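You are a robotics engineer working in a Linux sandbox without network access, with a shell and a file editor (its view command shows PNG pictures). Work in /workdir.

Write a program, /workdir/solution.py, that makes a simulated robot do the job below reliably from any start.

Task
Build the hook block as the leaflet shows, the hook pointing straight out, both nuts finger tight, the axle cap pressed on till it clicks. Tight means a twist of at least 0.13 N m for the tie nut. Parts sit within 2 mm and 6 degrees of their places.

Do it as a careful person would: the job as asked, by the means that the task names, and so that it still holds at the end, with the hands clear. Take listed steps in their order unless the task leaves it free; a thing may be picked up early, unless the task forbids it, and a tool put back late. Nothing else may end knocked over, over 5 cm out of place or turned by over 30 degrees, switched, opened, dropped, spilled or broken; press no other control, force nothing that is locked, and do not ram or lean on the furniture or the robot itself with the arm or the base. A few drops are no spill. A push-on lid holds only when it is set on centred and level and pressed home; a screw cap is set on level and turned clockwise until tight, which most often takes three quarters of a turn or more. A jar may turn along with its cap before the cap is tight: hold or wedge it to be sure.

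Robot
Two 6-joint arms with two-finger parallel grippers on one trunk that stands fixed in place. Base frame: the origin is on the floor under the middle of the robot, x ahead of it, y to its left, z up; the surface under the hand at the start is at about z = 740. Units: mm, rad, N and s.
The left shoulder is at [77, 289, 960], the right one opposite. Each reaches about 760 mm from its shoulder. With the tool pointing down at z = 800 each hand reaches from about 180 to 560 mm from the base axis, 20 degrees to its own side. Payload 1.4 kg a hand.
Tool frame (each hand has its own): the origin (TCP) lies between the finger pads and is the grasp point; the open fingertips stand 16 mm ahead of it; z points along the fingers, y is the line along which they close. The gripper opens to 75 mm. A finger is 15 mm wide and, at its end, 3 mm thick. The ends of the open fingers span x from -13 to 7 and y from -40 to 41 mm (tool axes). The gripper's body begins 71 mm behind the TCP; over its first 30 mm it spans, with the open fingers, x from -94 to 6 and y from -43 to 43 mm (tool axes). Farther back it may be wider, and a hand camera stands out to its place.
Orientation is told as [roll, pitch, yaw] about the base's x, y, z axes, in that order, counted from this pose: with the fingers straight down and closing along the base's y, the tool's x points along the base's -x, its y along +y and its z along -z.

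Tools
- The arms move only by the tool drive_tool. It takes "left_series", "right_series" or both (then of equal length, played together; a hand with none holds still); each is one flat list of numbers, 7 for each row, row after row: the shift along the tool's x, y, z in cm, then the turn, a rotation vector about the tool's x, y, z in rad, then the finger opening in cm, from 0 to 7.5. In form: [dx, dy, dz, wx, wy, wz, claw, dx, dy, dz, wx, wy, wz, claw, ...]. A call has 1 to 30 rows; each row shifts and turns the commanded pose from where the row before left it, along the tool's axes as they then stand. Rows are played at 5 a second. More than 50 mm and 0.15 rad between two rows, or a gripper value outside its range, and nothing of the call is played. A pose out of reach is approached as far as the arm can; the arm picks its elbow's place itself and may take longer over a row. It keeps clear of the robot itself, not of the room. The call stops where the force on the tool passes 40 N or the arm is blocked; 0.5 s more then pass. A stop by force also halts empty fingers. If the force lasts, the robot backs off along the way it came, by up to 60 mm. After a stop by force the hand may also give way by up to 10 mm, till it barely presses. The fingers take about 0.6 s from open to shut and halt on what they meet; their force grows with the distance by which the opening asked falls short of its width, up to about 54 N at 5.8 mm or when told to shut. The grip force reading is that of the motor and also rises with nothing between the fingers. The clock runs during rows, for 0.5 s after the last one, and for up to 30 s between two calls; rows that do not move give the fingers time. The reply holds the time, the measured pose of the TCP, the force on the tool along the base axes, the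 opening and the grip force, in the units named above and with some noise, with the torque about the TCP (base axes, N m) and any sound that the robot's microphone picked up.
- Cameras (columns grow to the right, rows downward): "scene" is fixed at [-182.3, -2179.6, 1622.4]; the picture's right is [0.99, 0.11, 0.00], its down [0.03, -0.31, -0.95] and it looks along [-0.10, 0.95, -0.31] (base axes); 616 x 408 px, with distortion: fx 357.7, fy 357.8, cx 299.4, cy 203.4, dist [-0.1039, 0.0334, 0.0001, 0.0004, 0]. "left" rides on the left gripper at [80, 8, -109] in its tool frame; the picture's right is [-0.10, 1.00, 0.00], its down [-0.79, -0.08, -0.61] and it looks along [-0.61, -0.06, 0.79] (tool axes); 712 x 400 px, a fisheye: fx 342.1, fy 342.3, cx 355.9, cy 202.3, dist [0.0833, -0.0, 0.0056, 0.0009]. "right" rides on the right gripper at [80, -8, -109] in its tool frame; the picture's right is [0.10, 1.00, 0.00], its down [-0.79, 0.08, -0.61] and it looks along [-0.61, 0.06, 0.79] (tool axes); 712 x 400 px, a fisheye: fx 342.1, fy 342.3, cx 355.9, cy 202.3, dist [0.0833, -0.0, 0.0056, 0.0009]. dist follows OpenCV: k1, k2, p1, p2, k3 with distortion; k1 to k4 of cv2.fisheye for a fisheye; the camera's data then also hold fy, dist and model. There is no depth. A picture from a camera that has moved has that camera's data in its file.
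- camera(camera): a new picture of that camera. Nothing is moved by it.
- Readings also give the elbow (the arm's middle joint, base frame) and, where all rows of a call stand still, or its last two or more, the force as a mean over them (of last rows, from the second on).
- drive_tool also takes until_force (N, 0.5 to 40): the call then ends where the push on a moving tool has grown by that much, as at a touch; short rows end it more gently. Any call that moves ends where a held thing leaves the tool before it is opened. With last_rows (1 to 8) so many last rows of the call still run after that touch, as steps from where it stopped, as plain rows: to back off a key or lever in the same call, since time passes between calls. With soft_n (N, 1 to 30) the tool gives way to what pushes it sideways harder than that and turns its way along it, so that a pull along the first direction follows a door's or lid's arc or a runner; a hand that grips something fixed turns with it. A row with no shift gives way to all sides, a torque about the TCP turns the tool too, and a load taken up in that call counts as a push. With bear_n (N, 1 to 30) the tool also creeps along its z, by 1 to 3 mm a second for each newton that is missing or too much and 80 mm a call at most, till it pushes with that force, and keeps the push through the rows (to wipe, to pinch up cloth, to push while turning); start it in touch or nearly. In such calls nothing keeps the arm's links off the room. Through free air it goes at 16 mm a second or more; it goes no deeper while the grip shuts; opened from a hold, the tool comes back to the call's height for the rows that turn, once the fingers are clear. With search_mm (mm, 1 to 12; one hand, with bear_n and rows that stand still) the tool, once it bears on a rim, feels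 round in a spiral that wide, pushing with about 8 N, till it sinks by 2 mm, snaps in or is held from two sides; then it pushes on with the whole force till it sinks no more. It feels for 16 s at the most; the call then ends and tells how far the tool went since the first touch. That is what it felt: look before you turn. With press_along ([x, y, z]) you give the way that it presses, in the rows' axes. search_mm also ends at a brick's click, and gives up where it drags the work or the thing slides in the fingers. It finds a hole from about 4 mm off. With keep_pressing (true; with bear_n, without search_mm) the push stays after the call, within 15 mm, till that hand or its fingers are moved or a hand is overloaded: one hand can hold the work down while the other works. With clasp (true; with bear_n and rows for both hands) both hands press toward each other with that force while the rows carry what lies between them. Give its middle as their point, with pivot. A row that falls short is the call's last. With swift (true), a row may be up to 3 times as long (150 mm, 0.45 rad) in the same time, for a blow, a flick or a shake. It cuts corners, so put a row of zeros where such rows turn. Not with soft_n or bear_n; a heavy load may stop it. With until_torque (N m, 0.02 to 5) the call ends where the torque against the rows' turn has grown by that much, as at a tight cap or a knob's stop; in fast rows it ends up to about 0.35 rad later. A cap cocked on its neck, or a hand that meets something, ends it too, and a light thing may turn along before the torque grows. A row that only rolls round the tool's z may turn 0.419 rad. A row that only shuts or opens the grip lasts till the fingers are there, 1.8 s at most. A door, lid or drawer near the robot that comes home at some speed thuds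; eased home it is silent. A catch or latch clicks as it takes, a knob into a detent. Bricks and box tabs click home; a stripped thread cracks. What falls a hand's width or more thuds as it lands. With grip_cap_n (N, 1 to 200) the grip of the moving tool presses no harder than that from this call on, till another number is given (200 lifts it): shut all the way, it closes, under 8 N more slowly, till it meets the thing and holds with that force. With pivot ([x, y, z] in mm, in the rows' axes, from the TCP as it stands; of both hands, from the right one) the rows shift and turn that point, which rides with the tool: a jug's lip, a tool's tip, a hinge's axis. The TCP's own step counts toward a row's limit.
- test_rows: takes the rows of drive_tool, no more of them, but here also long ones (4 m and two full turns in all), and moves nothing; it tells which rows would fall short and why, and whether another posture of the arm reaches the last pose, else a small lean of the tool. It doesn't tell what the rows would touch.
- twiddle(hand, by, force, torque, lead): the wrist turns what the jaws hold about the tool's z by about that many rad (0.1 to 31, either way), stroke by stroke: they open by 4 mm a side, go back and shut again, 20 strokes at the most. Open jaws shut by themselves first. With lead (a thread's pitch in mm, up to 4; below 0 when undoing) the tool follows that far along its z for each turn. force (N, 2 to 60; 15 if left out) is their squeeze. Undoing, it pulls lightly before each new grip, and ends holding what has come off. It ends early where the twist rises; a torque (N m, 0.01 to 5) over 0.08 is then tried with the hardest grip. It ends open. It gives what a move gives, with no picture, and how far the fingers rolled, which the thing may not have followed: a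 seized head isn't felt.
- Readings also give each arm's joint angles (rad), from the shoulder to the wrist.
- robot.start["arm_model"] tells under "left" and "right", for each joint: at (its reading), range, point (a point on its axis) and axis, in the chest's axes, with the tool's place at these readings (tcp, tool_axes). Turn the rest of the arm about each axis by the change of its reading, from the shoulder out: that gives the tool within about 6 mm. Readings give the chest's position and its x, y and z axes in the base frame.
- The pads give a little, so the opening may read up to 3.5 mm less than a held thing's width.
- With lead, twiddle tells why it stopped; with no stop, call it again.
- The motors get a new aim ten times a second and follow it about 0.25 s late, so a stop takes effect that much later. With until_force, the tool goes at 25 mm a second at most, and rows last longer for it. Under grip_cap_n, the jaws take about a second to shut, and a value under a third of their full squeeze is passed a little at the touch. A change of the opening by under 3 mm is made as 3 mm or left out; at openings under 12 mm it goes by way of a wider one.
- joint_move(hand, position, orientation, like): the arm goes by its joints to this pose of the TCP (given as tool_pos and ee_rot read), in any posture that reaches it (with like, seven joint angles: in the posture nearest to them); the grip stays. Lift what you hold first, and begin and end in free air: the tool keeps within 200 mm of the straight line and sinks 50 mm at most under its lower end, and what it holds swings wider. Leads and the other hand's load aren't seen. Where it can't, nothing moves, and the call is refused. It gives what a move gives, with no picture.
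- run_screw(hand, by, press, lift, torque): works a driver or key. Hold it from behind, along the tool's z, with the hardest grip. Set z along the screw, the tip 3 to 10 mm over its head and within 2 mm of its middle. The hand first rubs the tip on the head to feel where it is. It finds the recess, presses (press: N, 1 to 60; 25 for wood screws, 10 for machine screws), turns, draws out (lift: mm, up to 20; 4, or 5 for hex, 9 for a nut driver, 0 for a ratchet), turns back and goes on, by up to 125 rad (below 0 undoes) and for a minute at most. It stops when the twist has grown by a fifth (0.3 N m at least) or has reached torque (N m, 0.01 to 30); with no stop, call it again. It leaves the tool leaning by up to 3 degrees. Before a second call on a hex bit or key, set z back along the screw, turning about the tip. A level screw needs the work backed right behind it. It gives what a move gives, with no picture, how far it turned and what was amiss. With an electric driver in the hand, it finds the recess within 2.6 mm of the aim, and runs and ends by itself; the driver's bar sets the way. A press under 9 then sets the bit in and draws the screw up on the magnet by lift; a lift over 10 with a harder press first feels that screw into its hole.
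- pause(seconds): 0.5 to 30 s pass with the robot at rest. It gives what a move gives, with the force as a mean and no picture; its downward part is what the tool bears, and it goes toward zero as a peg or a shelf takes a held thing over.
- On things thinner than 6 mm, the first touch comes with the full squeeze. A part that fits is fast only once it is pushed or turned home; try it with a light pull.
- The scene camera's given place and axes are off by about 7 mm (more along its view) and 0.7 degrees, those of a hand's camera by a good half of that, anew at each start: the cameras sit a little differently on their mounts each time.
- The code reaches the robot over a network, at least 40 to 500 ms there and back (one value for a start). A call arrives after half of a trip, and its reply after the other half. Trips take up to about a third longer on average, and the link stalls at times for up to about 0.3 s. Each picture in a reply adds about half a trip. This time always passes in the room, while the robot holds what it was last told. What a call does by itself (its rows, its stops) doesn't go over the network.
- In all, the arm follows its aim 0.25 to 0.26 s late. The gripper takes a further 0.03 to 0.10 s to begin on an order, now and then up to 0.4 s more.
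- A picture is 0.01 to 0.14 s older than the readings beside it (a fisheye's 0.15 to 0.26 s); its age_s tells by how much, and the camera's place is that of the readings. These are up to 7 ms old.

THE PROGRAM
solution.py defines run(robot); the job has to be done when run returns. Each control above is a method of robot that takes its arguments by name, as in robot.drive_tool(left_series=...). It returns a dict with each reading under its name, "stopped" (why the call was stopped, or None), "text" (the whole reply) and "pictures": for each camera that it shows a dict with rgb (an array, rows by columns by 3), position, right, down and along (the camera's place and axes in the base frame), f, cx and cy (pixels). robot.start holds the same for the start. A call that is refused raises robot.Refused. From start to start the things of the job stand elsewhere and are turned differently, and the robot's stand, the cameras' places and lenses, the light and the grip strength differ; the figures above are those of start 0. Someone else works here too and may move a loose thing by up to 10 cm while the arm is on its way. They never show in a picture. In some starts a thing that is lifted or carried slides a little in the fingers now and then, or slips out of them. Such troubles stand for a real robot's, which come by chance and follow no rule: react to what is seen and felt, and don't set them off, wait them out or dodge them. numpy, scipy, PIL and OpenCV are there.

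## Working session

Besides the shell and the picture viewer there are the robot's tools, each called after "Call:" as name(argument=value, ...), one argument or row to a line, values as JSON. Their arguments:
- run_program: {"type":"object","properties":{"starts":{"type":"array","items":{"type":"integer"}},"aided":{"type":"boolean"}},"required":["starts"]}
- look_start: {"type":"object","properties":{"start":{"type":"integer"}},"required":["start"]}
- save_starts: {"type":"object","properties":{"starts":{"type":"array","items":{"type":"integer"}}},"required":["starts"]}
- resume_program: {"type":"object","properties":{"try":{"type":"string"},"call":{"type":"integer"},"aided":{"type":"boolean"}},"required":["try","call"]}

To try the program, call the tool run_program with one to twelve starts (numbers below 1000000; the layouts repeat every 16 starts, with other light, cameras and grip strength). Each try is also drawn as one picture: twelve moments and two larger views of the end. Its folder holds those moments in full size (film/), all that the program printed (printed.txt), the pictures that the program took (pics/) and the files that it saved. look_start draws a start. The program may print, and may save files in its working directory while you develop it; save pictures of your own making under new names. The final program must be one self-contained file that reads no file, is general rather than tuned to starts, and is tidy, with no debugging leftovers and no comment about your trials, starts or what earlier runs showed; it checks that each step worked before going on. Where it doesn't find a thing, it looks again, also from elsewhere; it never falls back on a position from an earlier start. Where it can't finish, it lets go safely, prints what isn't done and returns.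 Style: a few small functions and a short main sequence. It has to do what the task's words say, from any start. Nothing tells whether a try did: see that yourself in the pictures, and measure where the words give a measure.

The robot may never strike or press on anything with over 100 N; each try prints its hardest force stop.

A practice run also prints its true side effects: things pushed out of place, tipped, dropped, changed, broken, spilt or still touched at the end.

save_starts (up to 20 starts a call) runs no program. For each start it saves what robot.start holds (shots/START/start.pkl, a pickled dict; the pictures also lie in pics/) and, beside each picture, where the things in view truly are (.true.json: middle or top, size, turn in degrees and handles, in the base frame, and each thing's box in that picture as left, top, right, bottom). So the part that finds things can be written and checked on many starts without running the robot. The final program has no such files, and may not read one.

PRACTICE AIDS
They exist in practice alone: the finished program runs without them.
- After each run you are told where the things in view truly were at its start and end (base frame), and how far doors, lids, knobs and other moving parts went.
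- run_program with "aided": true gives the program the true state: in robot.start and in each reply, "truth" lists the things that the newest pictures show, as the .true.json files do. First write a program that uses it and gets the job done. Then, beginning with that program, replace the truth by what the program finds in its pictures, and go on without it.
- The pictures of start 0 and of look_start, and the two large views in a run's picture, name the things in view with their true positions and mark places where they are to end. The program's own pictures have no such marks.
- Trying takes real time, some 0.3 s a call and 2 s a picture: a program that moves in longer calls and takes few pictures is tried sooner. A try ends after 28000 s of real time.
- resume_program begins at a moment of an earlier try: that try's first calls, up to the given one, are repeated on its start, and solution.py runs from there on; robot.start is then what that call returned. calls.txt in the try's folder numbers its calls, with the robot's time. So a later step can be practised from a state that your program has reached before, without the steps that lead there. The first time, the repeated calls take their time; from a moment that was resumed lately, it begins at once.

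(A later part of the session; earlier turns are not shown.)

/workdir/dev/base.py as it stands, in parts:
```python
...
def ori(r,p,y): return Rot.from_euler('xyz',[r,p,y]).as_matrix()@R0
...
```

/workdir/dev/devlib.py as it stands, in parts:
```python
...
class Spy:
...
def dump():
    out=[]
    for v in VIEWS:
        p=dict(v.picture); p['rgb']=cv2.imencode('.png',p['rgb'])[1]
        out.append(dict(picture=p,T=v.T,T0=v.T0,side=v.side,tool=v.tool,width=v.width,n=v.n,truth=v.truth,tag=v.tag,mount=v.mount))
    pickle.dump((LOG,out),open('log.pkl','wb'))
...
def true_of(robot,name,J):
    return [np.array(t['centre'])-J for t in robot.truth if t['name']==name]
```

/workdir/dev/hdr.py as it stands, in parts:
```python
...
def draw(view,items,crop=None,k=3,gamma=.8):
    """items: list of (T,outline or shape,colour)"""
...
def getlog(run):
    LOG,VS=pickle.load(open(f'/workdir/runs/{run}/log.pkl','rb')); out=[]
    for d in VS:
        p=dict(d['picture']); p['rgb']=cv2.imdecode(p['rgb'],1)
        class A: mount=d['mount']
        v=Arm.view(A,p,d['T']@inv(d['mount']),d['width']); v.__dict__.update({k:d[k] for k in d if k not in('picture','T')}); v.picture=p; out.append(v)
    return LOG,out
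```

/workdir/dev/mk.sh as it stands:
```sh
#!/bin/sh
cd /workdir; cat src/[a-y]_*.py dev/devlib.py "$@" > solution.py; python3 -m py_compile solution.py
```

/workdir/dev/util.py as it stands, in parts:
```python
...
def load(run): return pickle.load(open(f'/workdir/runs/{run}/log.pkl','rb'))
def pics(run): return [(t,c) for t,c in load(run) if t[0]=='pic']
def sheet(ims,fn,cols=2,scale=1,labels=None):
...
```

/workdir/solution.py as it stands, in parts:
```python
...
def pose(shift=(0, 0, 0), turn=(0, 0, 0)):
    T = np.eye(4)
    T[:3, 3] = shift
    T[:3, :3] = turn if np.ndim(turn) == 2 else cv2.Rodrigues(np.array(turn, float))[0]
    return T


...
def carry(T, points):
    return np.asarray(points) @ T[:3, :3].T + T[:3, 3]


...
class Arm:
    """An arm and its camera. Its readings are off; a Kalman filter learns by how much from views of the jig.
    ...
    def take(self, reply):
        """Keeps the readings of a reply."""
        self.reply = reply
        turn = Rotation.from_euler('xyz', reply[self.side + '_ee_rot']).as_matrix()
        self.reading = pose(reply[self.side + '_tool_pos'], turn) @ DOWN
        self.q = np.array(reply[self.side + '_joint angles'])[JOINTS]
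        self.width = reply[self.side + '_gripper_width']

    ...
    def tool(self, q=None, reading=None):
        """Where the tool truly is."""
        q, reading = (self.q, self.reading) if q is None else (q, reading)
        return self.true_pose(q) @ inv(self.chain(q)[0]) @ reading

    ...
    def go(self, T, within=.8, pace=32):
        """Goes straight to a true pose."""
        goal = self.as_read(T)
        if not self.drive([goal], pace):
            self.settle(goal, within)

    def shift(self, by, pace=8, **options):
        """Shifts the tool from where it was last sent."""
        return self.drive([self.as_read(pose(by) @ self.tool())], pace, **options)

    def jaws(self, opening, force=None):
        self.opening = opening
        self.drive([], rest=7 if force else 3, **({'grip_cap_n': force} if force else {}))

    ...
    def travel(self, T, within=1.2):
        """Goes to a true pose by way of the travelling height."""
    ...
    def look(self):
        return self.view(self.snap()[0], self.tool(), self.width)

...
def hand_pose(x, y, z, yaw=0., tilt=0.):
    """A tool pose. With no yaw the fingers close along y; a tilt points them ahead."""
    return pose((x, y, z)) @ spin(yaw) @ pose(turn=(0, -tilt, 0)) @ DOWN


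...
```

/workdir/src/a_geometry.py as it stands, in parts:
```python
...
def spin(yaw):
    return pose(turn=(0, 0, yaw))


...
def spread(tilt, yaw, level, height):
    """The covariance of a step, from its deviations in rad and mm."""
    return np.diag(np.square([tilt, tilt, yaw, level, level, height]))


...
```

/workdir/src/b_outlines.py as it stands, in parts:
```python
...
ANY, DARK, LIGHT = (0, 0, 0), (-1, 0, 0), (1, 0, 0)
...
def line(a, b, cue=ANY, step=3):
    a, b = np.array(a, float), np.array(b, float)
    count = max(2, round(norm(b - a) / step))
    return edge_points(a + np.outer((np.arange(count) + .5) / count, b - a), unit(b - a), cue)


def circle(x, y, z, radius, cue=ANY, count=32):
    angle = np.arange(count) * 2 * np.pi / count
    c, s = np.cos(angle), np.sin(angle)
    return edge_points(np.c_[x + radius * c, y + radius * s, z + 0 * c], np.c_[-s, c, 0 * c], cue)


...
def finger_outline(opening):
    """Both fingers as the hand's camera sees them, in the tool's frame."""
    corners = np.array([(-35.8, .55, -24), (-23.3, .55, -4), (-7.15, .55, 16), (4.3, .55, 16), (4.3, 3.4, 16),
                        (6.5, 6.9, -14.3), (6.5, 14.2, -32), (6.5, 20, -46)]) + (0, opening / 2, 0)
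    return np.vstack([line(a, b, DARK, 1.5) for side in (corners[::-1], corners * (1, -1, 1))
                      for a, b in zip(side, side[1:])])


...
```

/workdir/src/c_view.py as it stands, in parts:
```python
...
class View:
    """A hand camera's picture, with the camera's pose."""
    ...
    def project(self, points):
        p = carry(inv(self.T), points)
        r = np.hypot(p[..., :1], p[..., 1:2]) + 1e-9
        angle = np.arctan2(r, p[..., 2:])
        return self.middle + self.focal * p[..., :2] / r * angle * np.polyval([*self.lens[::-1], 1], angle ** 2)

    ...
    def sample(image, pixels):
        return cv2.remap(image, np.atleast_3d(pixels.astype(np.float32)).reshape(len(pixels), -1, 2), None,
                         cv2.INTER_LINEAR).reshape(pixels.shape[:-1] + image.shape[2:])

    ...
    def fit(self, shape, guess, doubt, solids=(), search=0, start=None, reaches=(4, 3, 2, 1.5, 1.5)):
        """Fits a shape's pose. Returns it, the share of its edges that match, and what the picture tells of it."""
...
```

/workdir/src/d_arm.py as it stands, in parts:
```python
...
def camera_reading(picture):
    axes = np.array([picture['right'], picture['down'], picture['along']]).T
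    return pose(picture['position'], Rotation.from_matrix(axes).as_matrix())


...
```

Call:
run_program(
  starts=[0],
  aided=true,
)

```text
start 0: the program ran to its end; ended at 292 s after 152 calls; force stops 0; side effects: none; picture: runs/008_start0/film.png
truly, at the start (base frame, mm): sheave washer middle [367.0, 284.0, 741.0], turned -46.0 degrees; sheave bush middle [322.0, 18.0, 748.0], turned -3.0 degrees; rope sheave middle [382.0, 99.0, 748.0], turned -84.0 degrees; sheave washer middle [284.0, 250.0, 757.0], turned -105.0 degrees; sheave bush middle [534.0, 301.0, 748.0], turned 163.0 degrees; rope sheave middle [266.0, 238.0, 748.0], turned 80.0 degrees; sheave washer middle [428.0, 65.0, 750.0], turned -133.0 degrees; spacer tube middle [233.0, 24.0, 761.0], turned -116.0 degrees; spacer tube middle [325.0, -241.0, 761.0], turned -165.0 degrees; crosshead with hook middle [547.0, -262.0, 759.0], turned -85.0 degrees; drilled cheek middle [531.0, -440.0, 760.0], turned -64.0 degrees; tie nut middle [289.0, -305.0, 746.0], turned 132.0 degrees; tie nut middle [356.0, -558.0, 746.0], turned -174.0 degrees; axle cap middle [319.0, -137.0, 746.0], turned -132.0 degrees; studded cheek middle [415.0, -129.0, 786.0], turned -90.0 degrees; long washer rest middle [500.0, 140.0, 748.0], turned -90.0 degrees
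truly, at the end (base frame, mm): sheave washer middle [367.0, 284.0, 741.0], turned -46.0 degrees; sheave bush middle [322.0, 18.0, 748.0], turned -3.0 degrees; rope sheave middle [382.0, 99.0, 748.0], turned -84.0 degrees; sheave washer middle [284.0, 250.0, 757.0], turned -105.0 degrees; sheave bush middle [534.0, 301.0, 748.0], turned 163.0 degrees; rope sheave middle [266.0, 238.0, 748.0], turned 80.0 degrees; sheave washer middle [428.0, 65.0, 750.0], turned -133.0 degrees; spacer tube middle [233.0, 24.0, 761.0], turned -116.0 degrees; spacer tube middle [325.0, -241.0, 761.0], turned -165.0 degrees; crosshead with hook middle [547.0, -262.0, 759.0], turned -85.0 degrees; drilled cheek middle [531.0, -440.0, 760.0], turned -64.0 degrees; tie nut middle [289.0, -305.0, 746.0], turned 132.0 degrees; tie nut middle [356.0, -558.0, 746.0], turned -174.0 degrees; axle cap middle [319.0, -137.0, 746.0], turned -132.0 degrees; long washer rest middle [500.0, 140.0, 748.0], turned -90.0 degrees; studded cheek middle [415.0, -129.0, 786.0], turned -90.0 degrees
on the row's line, as far along as the tool got t 244.9
time: 244.9
left_tool_pos: [366.7, 284.0, 755.5]
left_ee_rot: [-0.03, 0.024, 0.023]
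left_ft_force: [0.0, -0.1, 1.9]
left_wrist_torque: [-0.03, 0.02, 0.0]
left_gripper_width: 52.1
left_finger_force: 0.1
left_joint angles: [0.028, 0.639, 0.0, 1.955, 0.572, 1.541, 0.051]
left_elbow: [237.0, 294.7, 1172
rest tip [-48.65 413.09   0.06] F [0.1, 0.0, 1.5] w 52.1 g 0.1 None t 246.0
above tip [-48.86 412.72   4.1 ] F [2.5, -0.3, 0.0] w 52.1 g 0.0 None t 251.3
touch10 tip [-48.74 412.63   0.02] F [3.6, -0.4, 1.4] w 52.1 g 0.1 stopped in row 4 (left hand): the force on the tool changed by as much as was asked; the commanded pose now lies on the row's line, as far along as the tool got t 252.8
time: 252.8
left_tool_pos: [366.6, 283.6, 755.5]
left_ee_rot: [-0.035, 0.023, 0.023]
left_ft_force: [3.6, -0.4, 1.4]
left_wrist_torque: [0.07, 0.02, 0.01]
left_gripper_width: 52.1
left_finger_force: 0.1
left_joint angles: [0.026, 0.635, 0.0, 1.958, 0.569, 1.534, 0.049]
left_elbow: [237.1, 295.1, 117
rest tip [-48.64 412.63  -0.08] F [2.9, 0.0, 1.5] w 52.1 g 0.0 None t 254.0
above tip [-47.8  412.84   5.15] F [1.8, 0.9, 0.3] w 52.1 g 0.0 None t 256.6
step tip [-47.66 412.55   4.65] F [0.6, 0.4, 0.5] w 52.1 g 0.0 None t 257.9
step tip [-47.75 412.84   3.05] F [-0.1, -0.2, 1.0] w 52.1 g 0.1 None t 259.2
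step tip [-47.68 413.24   1.76] F [-0.2, 0.3, 1.4] w 52.1 g 0.2 None t 260.6
step tip [-48.07 412.55   0.56] F [-0.1, 0.4, 1.7] w 52.1 g 0.1 None t 261.9
step tip [-48.18 413.04  -0.33] F [-1.5, -0.5, 6.0] w 52.1 g 0.1 None t 263.2
step tip [-48.31 412.75  -0.54] F [-1.9, -0.1, 7.8] w 51.8 g 0.3 None t 264.5
step tip [-48.41 412.53  -0.73] F [-2.9, 0.9, 10.5] w 51.8 g 0.0 None t 265.9
step tip [-48.41 412.83  -1.23] F [-1.0, 0.6, 12.7] w 51.8 g 0.0 None t 267.2
step tip [-48.72 412.43  -1.65] F [2.6, 1.3, 17.7] w 51.8 g 0.2 None t 268.5
step tip [-48.84 412.9   -1.62] F [-0.6, 0.4, 21.5] w 51.8 g 0.2 None t 269.8
above tip [-32.71 227.8   20.06] F [1.8, -1.0, 0.3] w 52.1 g 0.0 None t 283.3
touch tip [-32.44 228.02  15.98] F [-2.1, 1.0, 1.6] w 52.1 g 0.0 stopped in row 5 (left hand): the force on the tool changed by as much as was asked; the commanded pose now lies on the row's line, as far along as the tool got t 285.2
grip tip [-32.2  227.87  15.67] F [-0.7, 0.7, -0.1] w 0.0 g 0.1 None t 289.4
lift tip [-33.11 228.5   42.96] F [0.6, -0.5, -1.1] w 0.0 g 0.0 None t 291.5
[array([-33., 228.,   8.]), array([-149.,  367.,    8.])]
```

```bash
cd /workdir; head -6 runs/008_start0/printed.txt | cut -c1-250; sed -n '100,104p' runs/008_start0/calls.txt | cut -c1-200; cat > dev/t.py <<'EOF'
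exec(open('/workdir/dev/hdr.py').read())
LOG,V=getlog('008_start0')
W=[v for v in V if v.tag not in('','survey')]
print([(i,v.tag,v.side[0]) for i,v in enumerate(W)])
sheet([v.picture['rgb'][:260,156:556] for v in W],'tmp/a.png',4)
EOF
python3 dev/t.py
```

```text
right 1.848111946 [-395.31  127.68 -741.33] [-0.06 -0.93  0.37] [-0.16 -0.15  0.    0.5   0.02 -0.08] [-0.34 -0.03  0.76  0.53  0.35  0.03]
left 1.9059251490000002 [-399.41  125.49 -741.42] [-0.09 -1.21  0.52] [ 0.1  -0.41  0.05  0.45 -0.06 -0.01] [-0.09  0.33  0.2  -0.6   1.94 -0.67]
calls 106
above tip [-47.97 412.6    4.84] F [-0.1, -0.1, 1.1] w 52.1 g 0.1 None t 239.5
touch3 tip [-48.36 412.92   4.04] F [-1.0, 0.8, -1.1] w 52.1 g 0.0 stopped in row 2 (left hand): the force on the tool changed by as much as was asked; the commanded pose now lies on the row's line, as far along as the tool got t 240.6
time: 240.6
100 213.3 s drive_tool
101 214.6 s drive_tool
102 214.8 s camera
103 220.2 s drive_tool
104 221.5 s drive_tool
[(0, 'cap', 'r'), (1, 'cap', 'r'), (2, 'nut', 'r'), (3, 'nut', 'r'), (4, 'spacer', 'r'), (5, 'spacer', 'r'), (6, 'hook', 'r'), (7, 'hook', 'r'), (8, 'cheek', 'r'), (9, 'cheek', 'r'), (10, 'washer', 'l'), (11, 'washer', 'l'), (12, 'bush', 'l'), (13, 'bush', 'l'), (14, 'sheave', 'l'), (15, 'sheave', 'l'), (16, 'spacer', 'l'), (17, 'spacer', 'l'), (18, 'washer', 'l'), (19, 'washer', 'l'), (20, 'touch', 'l'), (21, 'sheave', 'l'), (22, 'sheave', 'l'), (23, 'sheave', 'l'), (24, 'sheave', 'l')]
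```

View /workdir/tmp/a.png

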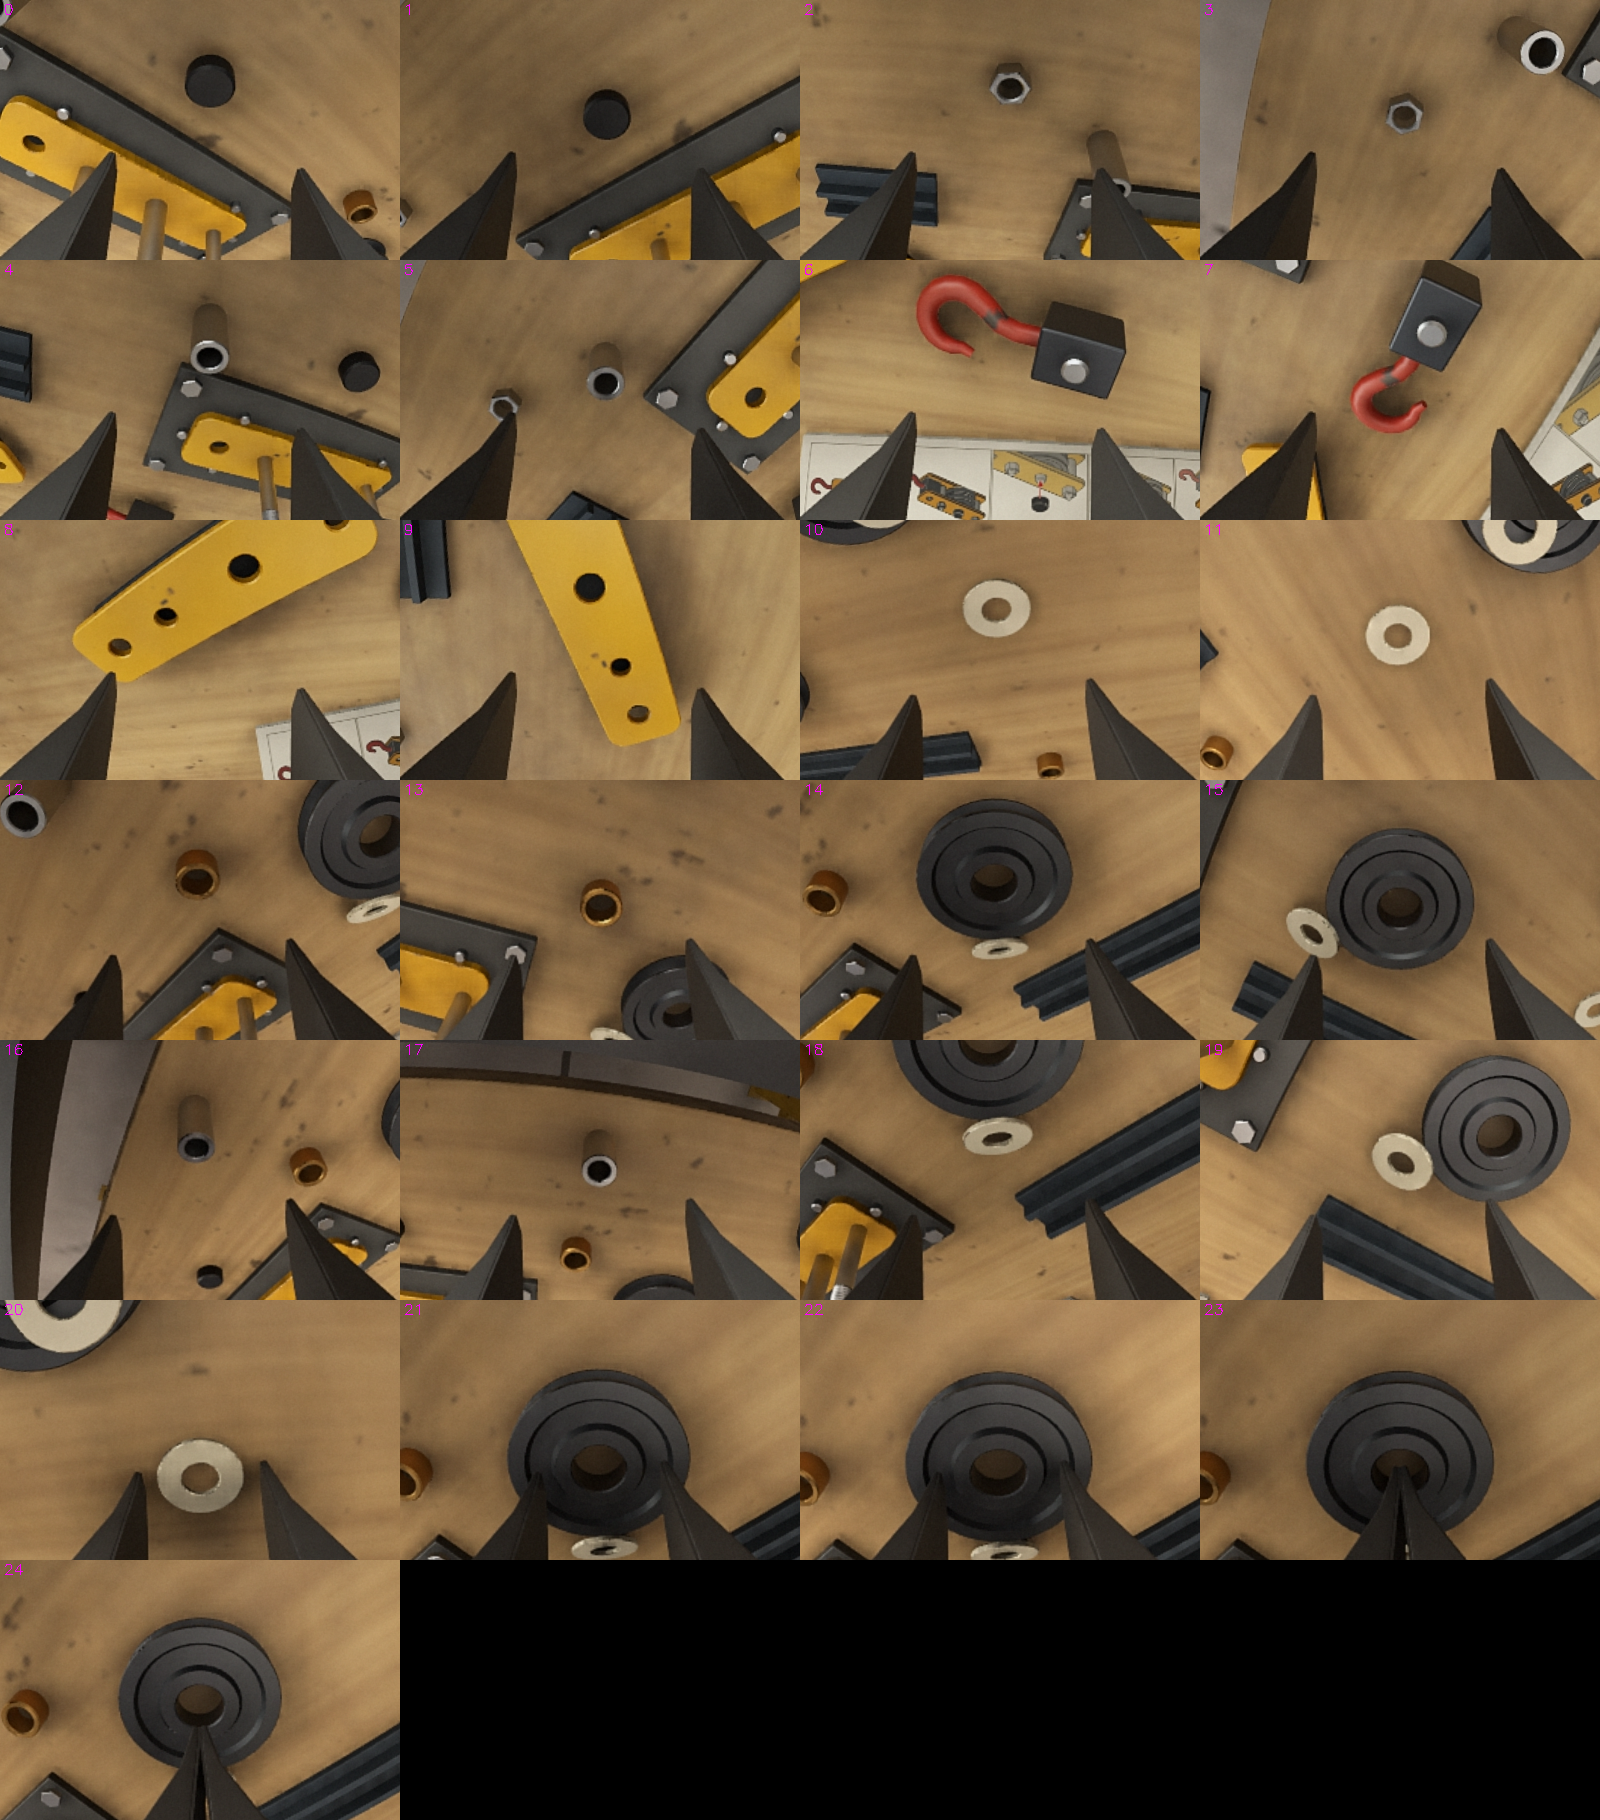

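```bash
cd /workdir
cat >> dev/devlib.py <<'EOF'
def st(a,tag):
    r=a.reply; h=a.side
    print(tag,'tip',carry(a.tool(),(0,0,16)),'F',r[h+'_ft_force'],'M',r[h+'_wrist_torque'],'w',a.width,'g',r[h+'_finger_force'],(r['stopped'] or '')[28:90],r['time'],'#',a.robot.n)
def restore(robot,fn):
    arms=[]
    for s in pickle.load(open(fn,'rb')):
        a=Arm.__new__(Arm); a.__dict__.update(s); a.robot=robot; a.reply=robot.start
        if a.side+'_tool_pos' in robot.start: a.take(robot.start)
        arms.append(a)
    return arms
EOF
cat > dev/x2.py <<'EOF'
def run(robot):
    robot=Spy(robot); J=np.array([415,-129,740.])
    try:
        L,R=restore(robot,'/workdir/runs/008_start0/arms.pkl'); a=L
        p=np.array((382,99))-J[:2]; yaw=.9
        G=lambda d,z:hand_pose(*p,z+16,yaw)@pose((-d,0,0))
        a.jaws(75); a.travel(G(34,50)); a.go(G(34,1.5)); st(a,'beside'); a.look().tag='s'
        a.go(G(22,1.5),pace=4); st(a,'pushed'); a.look().tag='s'; print(true_of(robot,'rope sheave',J)[0])
        a.jaws(0,20); st(a,'grip20'); a.look().tag='s'; print(true_of(robot,'rope sheave',J)[0])
        a.shift((0,0,30)); st(a,'lift'); a.look().tag='s'; print(true_of(robot,'rope sheave',J)[0])
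        a.take(robot.pause(seconds=20)); st(a,'wait'); a.look().tag='s'; print([t for t in robot.truth if 'rope' in t['name']][0])
        a.jaws(0,60); st(a,'grip60'); a.look().tag='s'
        a.take(robot.pause(seconds=20)); st(a,'wait'); a.look().tag='s'; print([t for t in robot.truth if 'rope' in t['name']][0])
        a.shift((0,0,-35),until_force=8); st(a,'down'); a.jaws(75); a.shift((0,0,40)); a.look().tag='s'
        p=true_of(robot,'rope sheave',J)[0][:2]; print(p)
        G=lambda z:hand_pose(*p,z+16,yaw)@pose((0,26,0))
        a.jaws(44); a.go(G(25)); st(a,'over'); a.shift((0,0,-22),4,until_force=8); st(a,'in'); a.look().tag='s'
        a.jaws(0,40); st(a,'grip'); a.shift((0,0,30)); st(a,'lift'); a.look().tag='s'; a.take(robot.pause(seconds=10)); st(a,'wait'); a.look().tag='s'; print([t for t in robot.truth if 'rope' in t['name']][0])
    except Exception: traceback.print_exc()
    dump()
EOF
dev/mk.sh dev/x2.py
cat > dev/show.py <<'EOF'
exec(open('/workdir/dev/hdr.py').read())
LOG,V=getlog(sys.argv[1])
W=[v for v in V if v.tag not in('','survey')]
if len(sys.argv)>2: W=eval('W['+sys.argv[2]+']')
sheet([v.picture['rgb'][:280,156:556] for v in W],'tmp/a.png',4,labels=[f'{v.n} {v.tag}' for v in W])
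EOF
```

```text
(no output)
```

Call:
resume_program(
  try="008_start0",
  call=106,
  aided=true,
)

```text
start 0: the program ran to its end; ended at 336 s after 39 calls; force stops 0; side effects: hb sheave0 is still touched; picture: runs/009_start0/film.png
truly, at the start (base frame, mm): sheave washer middle [367.0, 284.0, 741.0], turned -46.0 degrees; sheave bush middle [322.0, 18.0, 748.0], turned -3.0 degrees; rope sheave middle [382.0, 99.0, 748.0], turned -84.0 degrees; sheave washer middle [284.0, 250.0, 757.0], turned -105.0 degrees; sheave bush middle [534.0, 301.0, 748.0], turned 163.0 degrees; rope sheave middle [266.0, 238.0, 748.0], turned 80.0 degrees; sheave washer middle [428.0, 65.0, 750.0], turned -133.0 degrees; spacer tube middle [233.0, 24.0, 761.0], turned -116.0 degrees; spacer tube middle [325.0, -241.0, 761.0], turned -165.0 degrees; crosshead with hook middle [547.0, -262.0, 759.0], turned -85.0 degrees; drilled cheek middle [531.0, -440.0, 760.0], turned -64.0 degrees; tie nut middle [289.0, -305.0, 746.0], turned 132.0 degrees; tie nut middle [356.0, -558.0, 746.0], turned -174.0 degrees; axle cap middle [319.0, -137.0, 746.0], turned -132.0 degrees; studded cheek middle [415.0, -129.0, 786.0], turned -90.0 degrees; long washer rest middle [500.0, 140.0, 748.0], turned -90.0 degrees
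truly, at the end (base frame, mm): sheave washer middle [367.0, 284.0, 741.0], turned -46.0 degrees; sheave bush middle [322.0, 18.0, 748.0], turned -3.0 degrees; rope sheave middle [368.0, 84.0, 774.0], turned -84.0 degrees; sheave washer middle [284.0, 250.0, 757.0], turned -105.0 degrees; sheave bush middle [534.0, 301.0, 748.0], turned 163.0 degrees; rope sheave middle [266.0, 238.0, 748.0], turned 80.0 degrees; sheave washer middle [430.0, 63.0, 741.0], turned -133.0 degrees; spacer tube middle [233.0, 24.0, 761.0], turned -116.0 degrees; spacer tube middle [325.0, -241.0, 761.0], turned -165.0 degrees; crosshead with hook middle [547.0, -262.0, 759.0], turned -85.0 degrees; drilled cheek middle [531.0, -440.0, 760.0], turned -64.0 degrees; tie nut middle [289.0, -305.0, 746.0], turned 132.0 degrees; tie nut middle [356.0, -558.0, 746.0], turned -174.0 degrees; axle cap middle [319.0, -137.0, 746.0], turned -132.0 degrees; long washer rest middle [500.0, 140.0, 748.0], turned -90.0 degrees; studded cheek middle [415.0, -129.0, 786.0], turned -90.0 degrees
beside tip [-11.85 255.     0.84] F [-0.4, 0.7, -0.6] M [0.01, -0.01, 0.0] w 74.9 g 0.0  240.3 # 7
pushed tip [-19.22 245.11   2.34] F [-2.2, 2.2, 0.5] M [-0.05, -0.02, 0.0] w 74.9 g 0.0  246.5 # 12
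[-33. 228.   8.]
grip20 tip [-16.79 246.35   1.33] F [-0.9, 1.1, 0.5] M [0.0, -0.06, 0.01] w 0.0 g 41.8  253.5 # 14
[-45. 210.   8.]
lift tip [-19.94 246.47  30.54] F [-2.2, 1.4, 0.0] M [0.05, -0.08, 0.01] w 0.0 g 41.9  255.7 # 16
[-46. 210.   8.]
wait tip [-19.49 245.74  30.75] F [-0.4, 0.3, -0.4] M [0.02, -0.04, -0.02] w 0.0 g 41.5  276.7 # 18
{'name': 'rope sheave', 'centre': [369.0, 81.0, 748.0], 'size': [84.0, 84.0, 16.0], 'yaw': -83.0, 'tilt': 0, 'foot_top_z': [740.0, 756.0]}
grip60 tip [-19.49 245.73  30.85] F [-0.9, -0.3, -1.6] M [0.02, -0.04, 0.04] w 0.0 g 41.4  279.1 # 20
wait tip [-19.52 245.61  30.94] F [0.2, -0.3, -0.3] M [0.05, 0.01, -0.01] w 0.0 g 41.2  300.1 # 22
{'name': 'rope sheave', 'centre': [369.0, 81.0, 748.0], 'size': [84.0, 84.0, 16.0], 'yaw': -83.0, 'tilt': 0, 'foot_top_z': [740.0, 756.0]}
down tip [-19.66 245.34  15.7 ] F [0.5, -0.4, 0.5] M [-0.01, 0.04, 0.04] w 0.0 g 41.7 : the force on the tool changed by as much as was asked; the c 302.3 # 24
[-46. 209.]
over tip [-65.65 224.6   24.13] F [0.8, -0.1, -0.6] M [-0.01, -0.03, -0.01] w 44.1 g 0.1  313.7 # 32
in tip [-66.84 222.8    5.88] F [2.5, 0.1, -0.4] M [-0.06, 0.02, 0.01] w 44.1 g 0.1 : the force on the tool changed by as much as was asked; the c 315.9 # 33
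grip tip [-66.56 222.84   6.47] F [1.7, -0.7, 1.4] M [0.04, -0.35, 0.06] w 33.2 g 36.2  323.1 # 35
lift tip [-68.47 225.33  33.58] F [3.2, -1.2, -4.9] M [-0.03, 0.13, -0.01] w 32.9 g 33.9  325.0 # 36
wait tip [-68.56 225.44  33.67] F [1.6, -0.9, -5.6] M [-0.02, 0.12, 0.0] w 32.9 g 33.6  336.0 # 38
{'name': 'rope sheave', 'centre': [368.0, 84.0, 774.0], 'size': [84.0, 84.0, 16.0], 'yaw': -84.0, 'tilt': 3, 'foot_top_z': [763.0, 784.0]}
```

```bash
cd /workdir; python3 dev/show.py 009_start0
```

```text
(no output)
```

View /workdir/tmp/a.png

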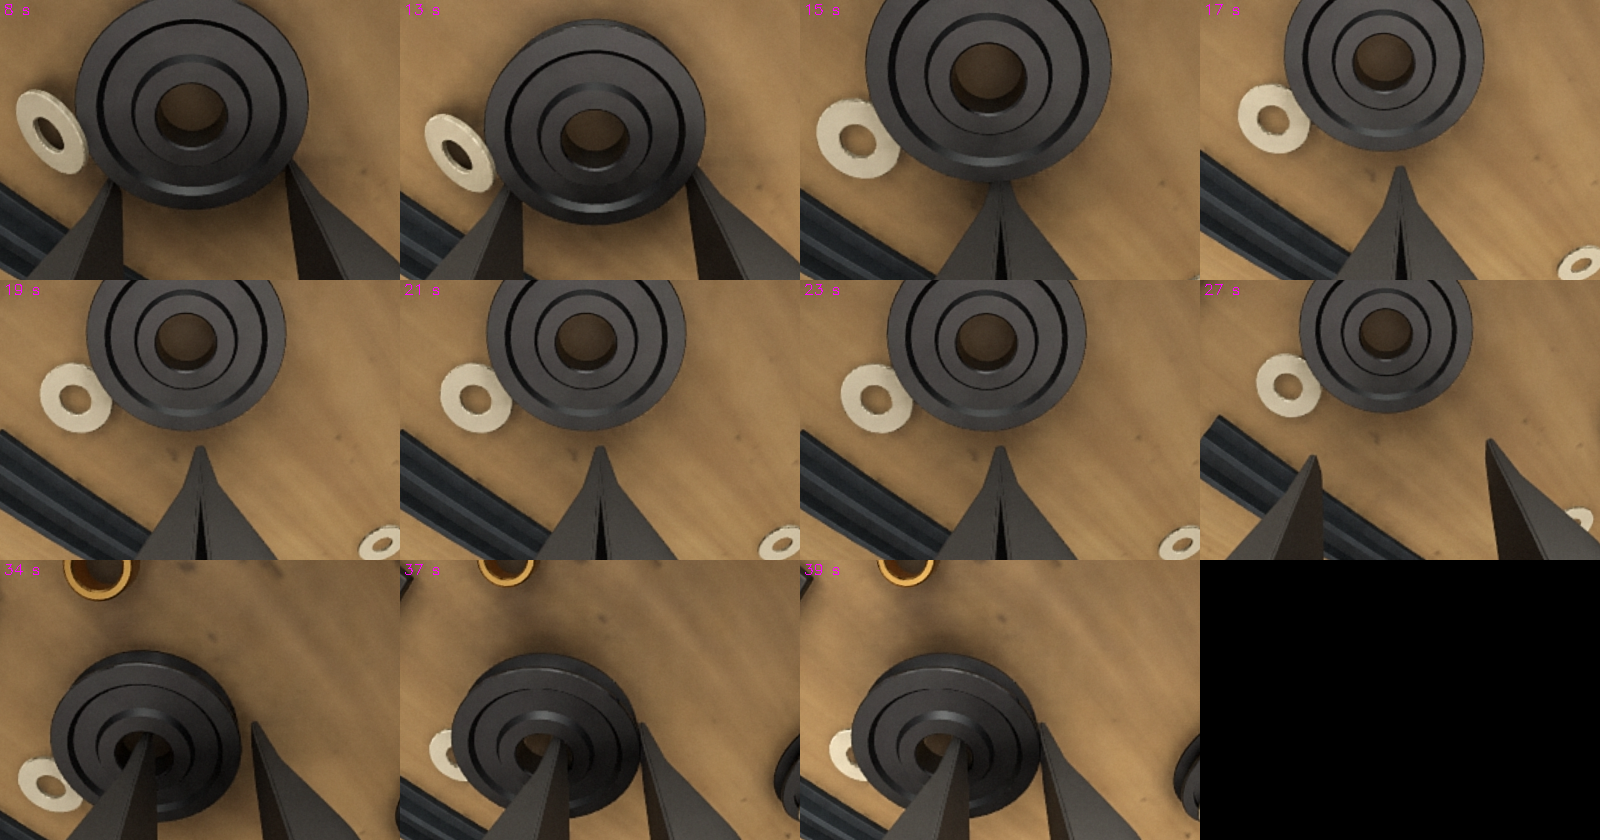

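```bash
cd /workdir
cat > dev/t.py <<'EOF'
exec(open('/workdir/dev/hdr.py').read())
LOG,V=getlog('008_start0'); J=np.array([415,-129,740.])
W=[v for v in V if v.tag not in('','survey')]
S={0:('cap',(319,-137),13,[13]),1:('cap',(319,-137),13,[13]),2:('nut',(289,-305),12,[6,9.5]),3:('nut',(289,-305),12,[6,9.5]),4:('sp',(325,-241),42,[6.5,10]),5:('sp',(325,-241),42,[6.5,10]),
11:('w',(367,284),3,[8.5,19]),20:('w',(367,284),3,[8.5,19]),12:('b',(322,18),16,[8.5,12]),13:('b',(322,18),16,[8.5,12]),15:('s',(382,99),16,[12.5,20,33,42]),21:('s',(382,99),16,[12.5,20,33,42])}
ims=[]
for i,(n,p,h,rs) in S.items():
    v=W[i]; p=np.array(p)-J[:2]
    sh=lambda e:np.vstack([circle(0,0,h,r,ANY,40) for r in rs])
    T,m,_=v.fit(sh,pose((*p,0)),spread(1e-4,1e-4,3,.01),search=8)
    R=rs[-1]*1.35; g=np.linspace(-R,R,400); yaw=np.arctan2(*(T[:2,3]-v.T[:2,3])[::-1])
    X=np.stack([*np.meshgrid(g,g)[::-1],np.full((400,400),h)],-1)
    im=v.sample(v.rgb,v.project(carry(T@spin(yaw),X))); im=(255*(im.clip(0,255)/255)**.6).astype('u1')
    for r in rs:
        for a in np.arange(0,6.28,.26): cv2.circle(im,(int(199.5+r/R*199.5*np.cos(a)+.5),int(199.5+r/R*199.5*np.sin(a)+.5)),1,(0,255,0),-1)
    ims.append(im); print(n,T[:2,3]-p,round(m,2))
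sheet(ims,'tmp/a.png',4)
EOF
python3 dev/t.py
```

```text
cap [-0.97 -0.78] 0.73
cap [-1.1   0.26] 0.65
nut [-0.89 -0.09] 0.43
nut [-0.46 -0.66] 0.38
sp [-0.48  0.2 ] 0.7
sp [-0.63 -0.32] 0.63
w [-0.29 -1.46] 0.78
w [-1.36 -0.48] 0.63
b [-0.15  0.08] 0.75
b [-0.39 -0.82] 0.56
s [ 0.03 -0.25] 0.5
s [-0.23 -1.13] 0.38
```

View /workdir/tmp/a.png

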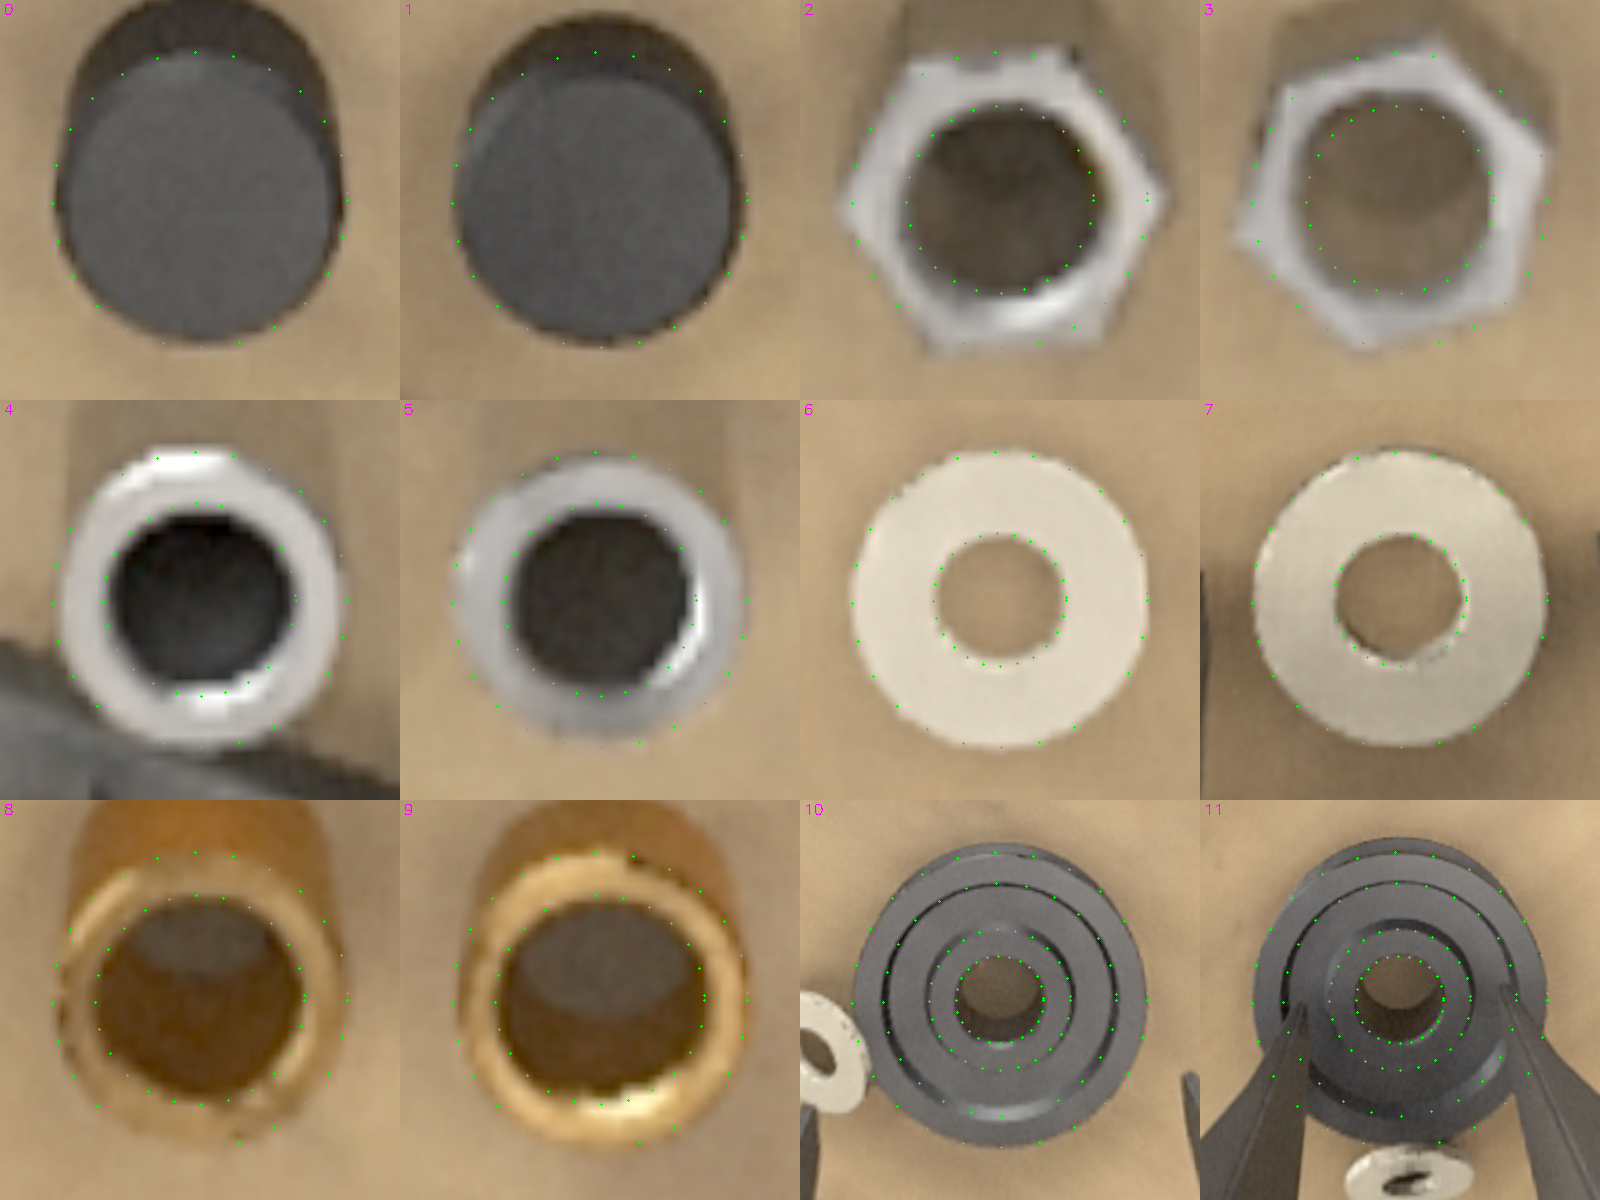

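```bash
cd /workdir; cat > dev/t.py <<'EOF'
exec(open('/workdir/dev/hdr.py').read())
P=[c for t,c in pics('005_start0') if t[2]=='hand']
ims=[]
for c in P[:2]:
    v=View(c,camera_reading(c)); r=c['rep']; T=pose(r['right_tool_pos'],ori(*r['right_ee_rot']))
    box=lambda X,Y,Z:np.vstack([line(a,b,step=5) for a in itertools.product(X,Y,Z) for b in itertools.product(X,Y,Z) if (np.array(a)!=b).sum()==1 and a<b])
    ims.append(draw(v,[(T,finger_outline(75),(0,255,0)),(T,box((-94,6),(-43,43),(-101,-71)),(255,0,0)),(T,box((60,100),(-28,12),(-135,-95)),(0,255,255))],None,2,.6))
sheet(ims,'tmp/a.png',1)
EOF
python3 dev/t.py
```

```text
(no output)
```

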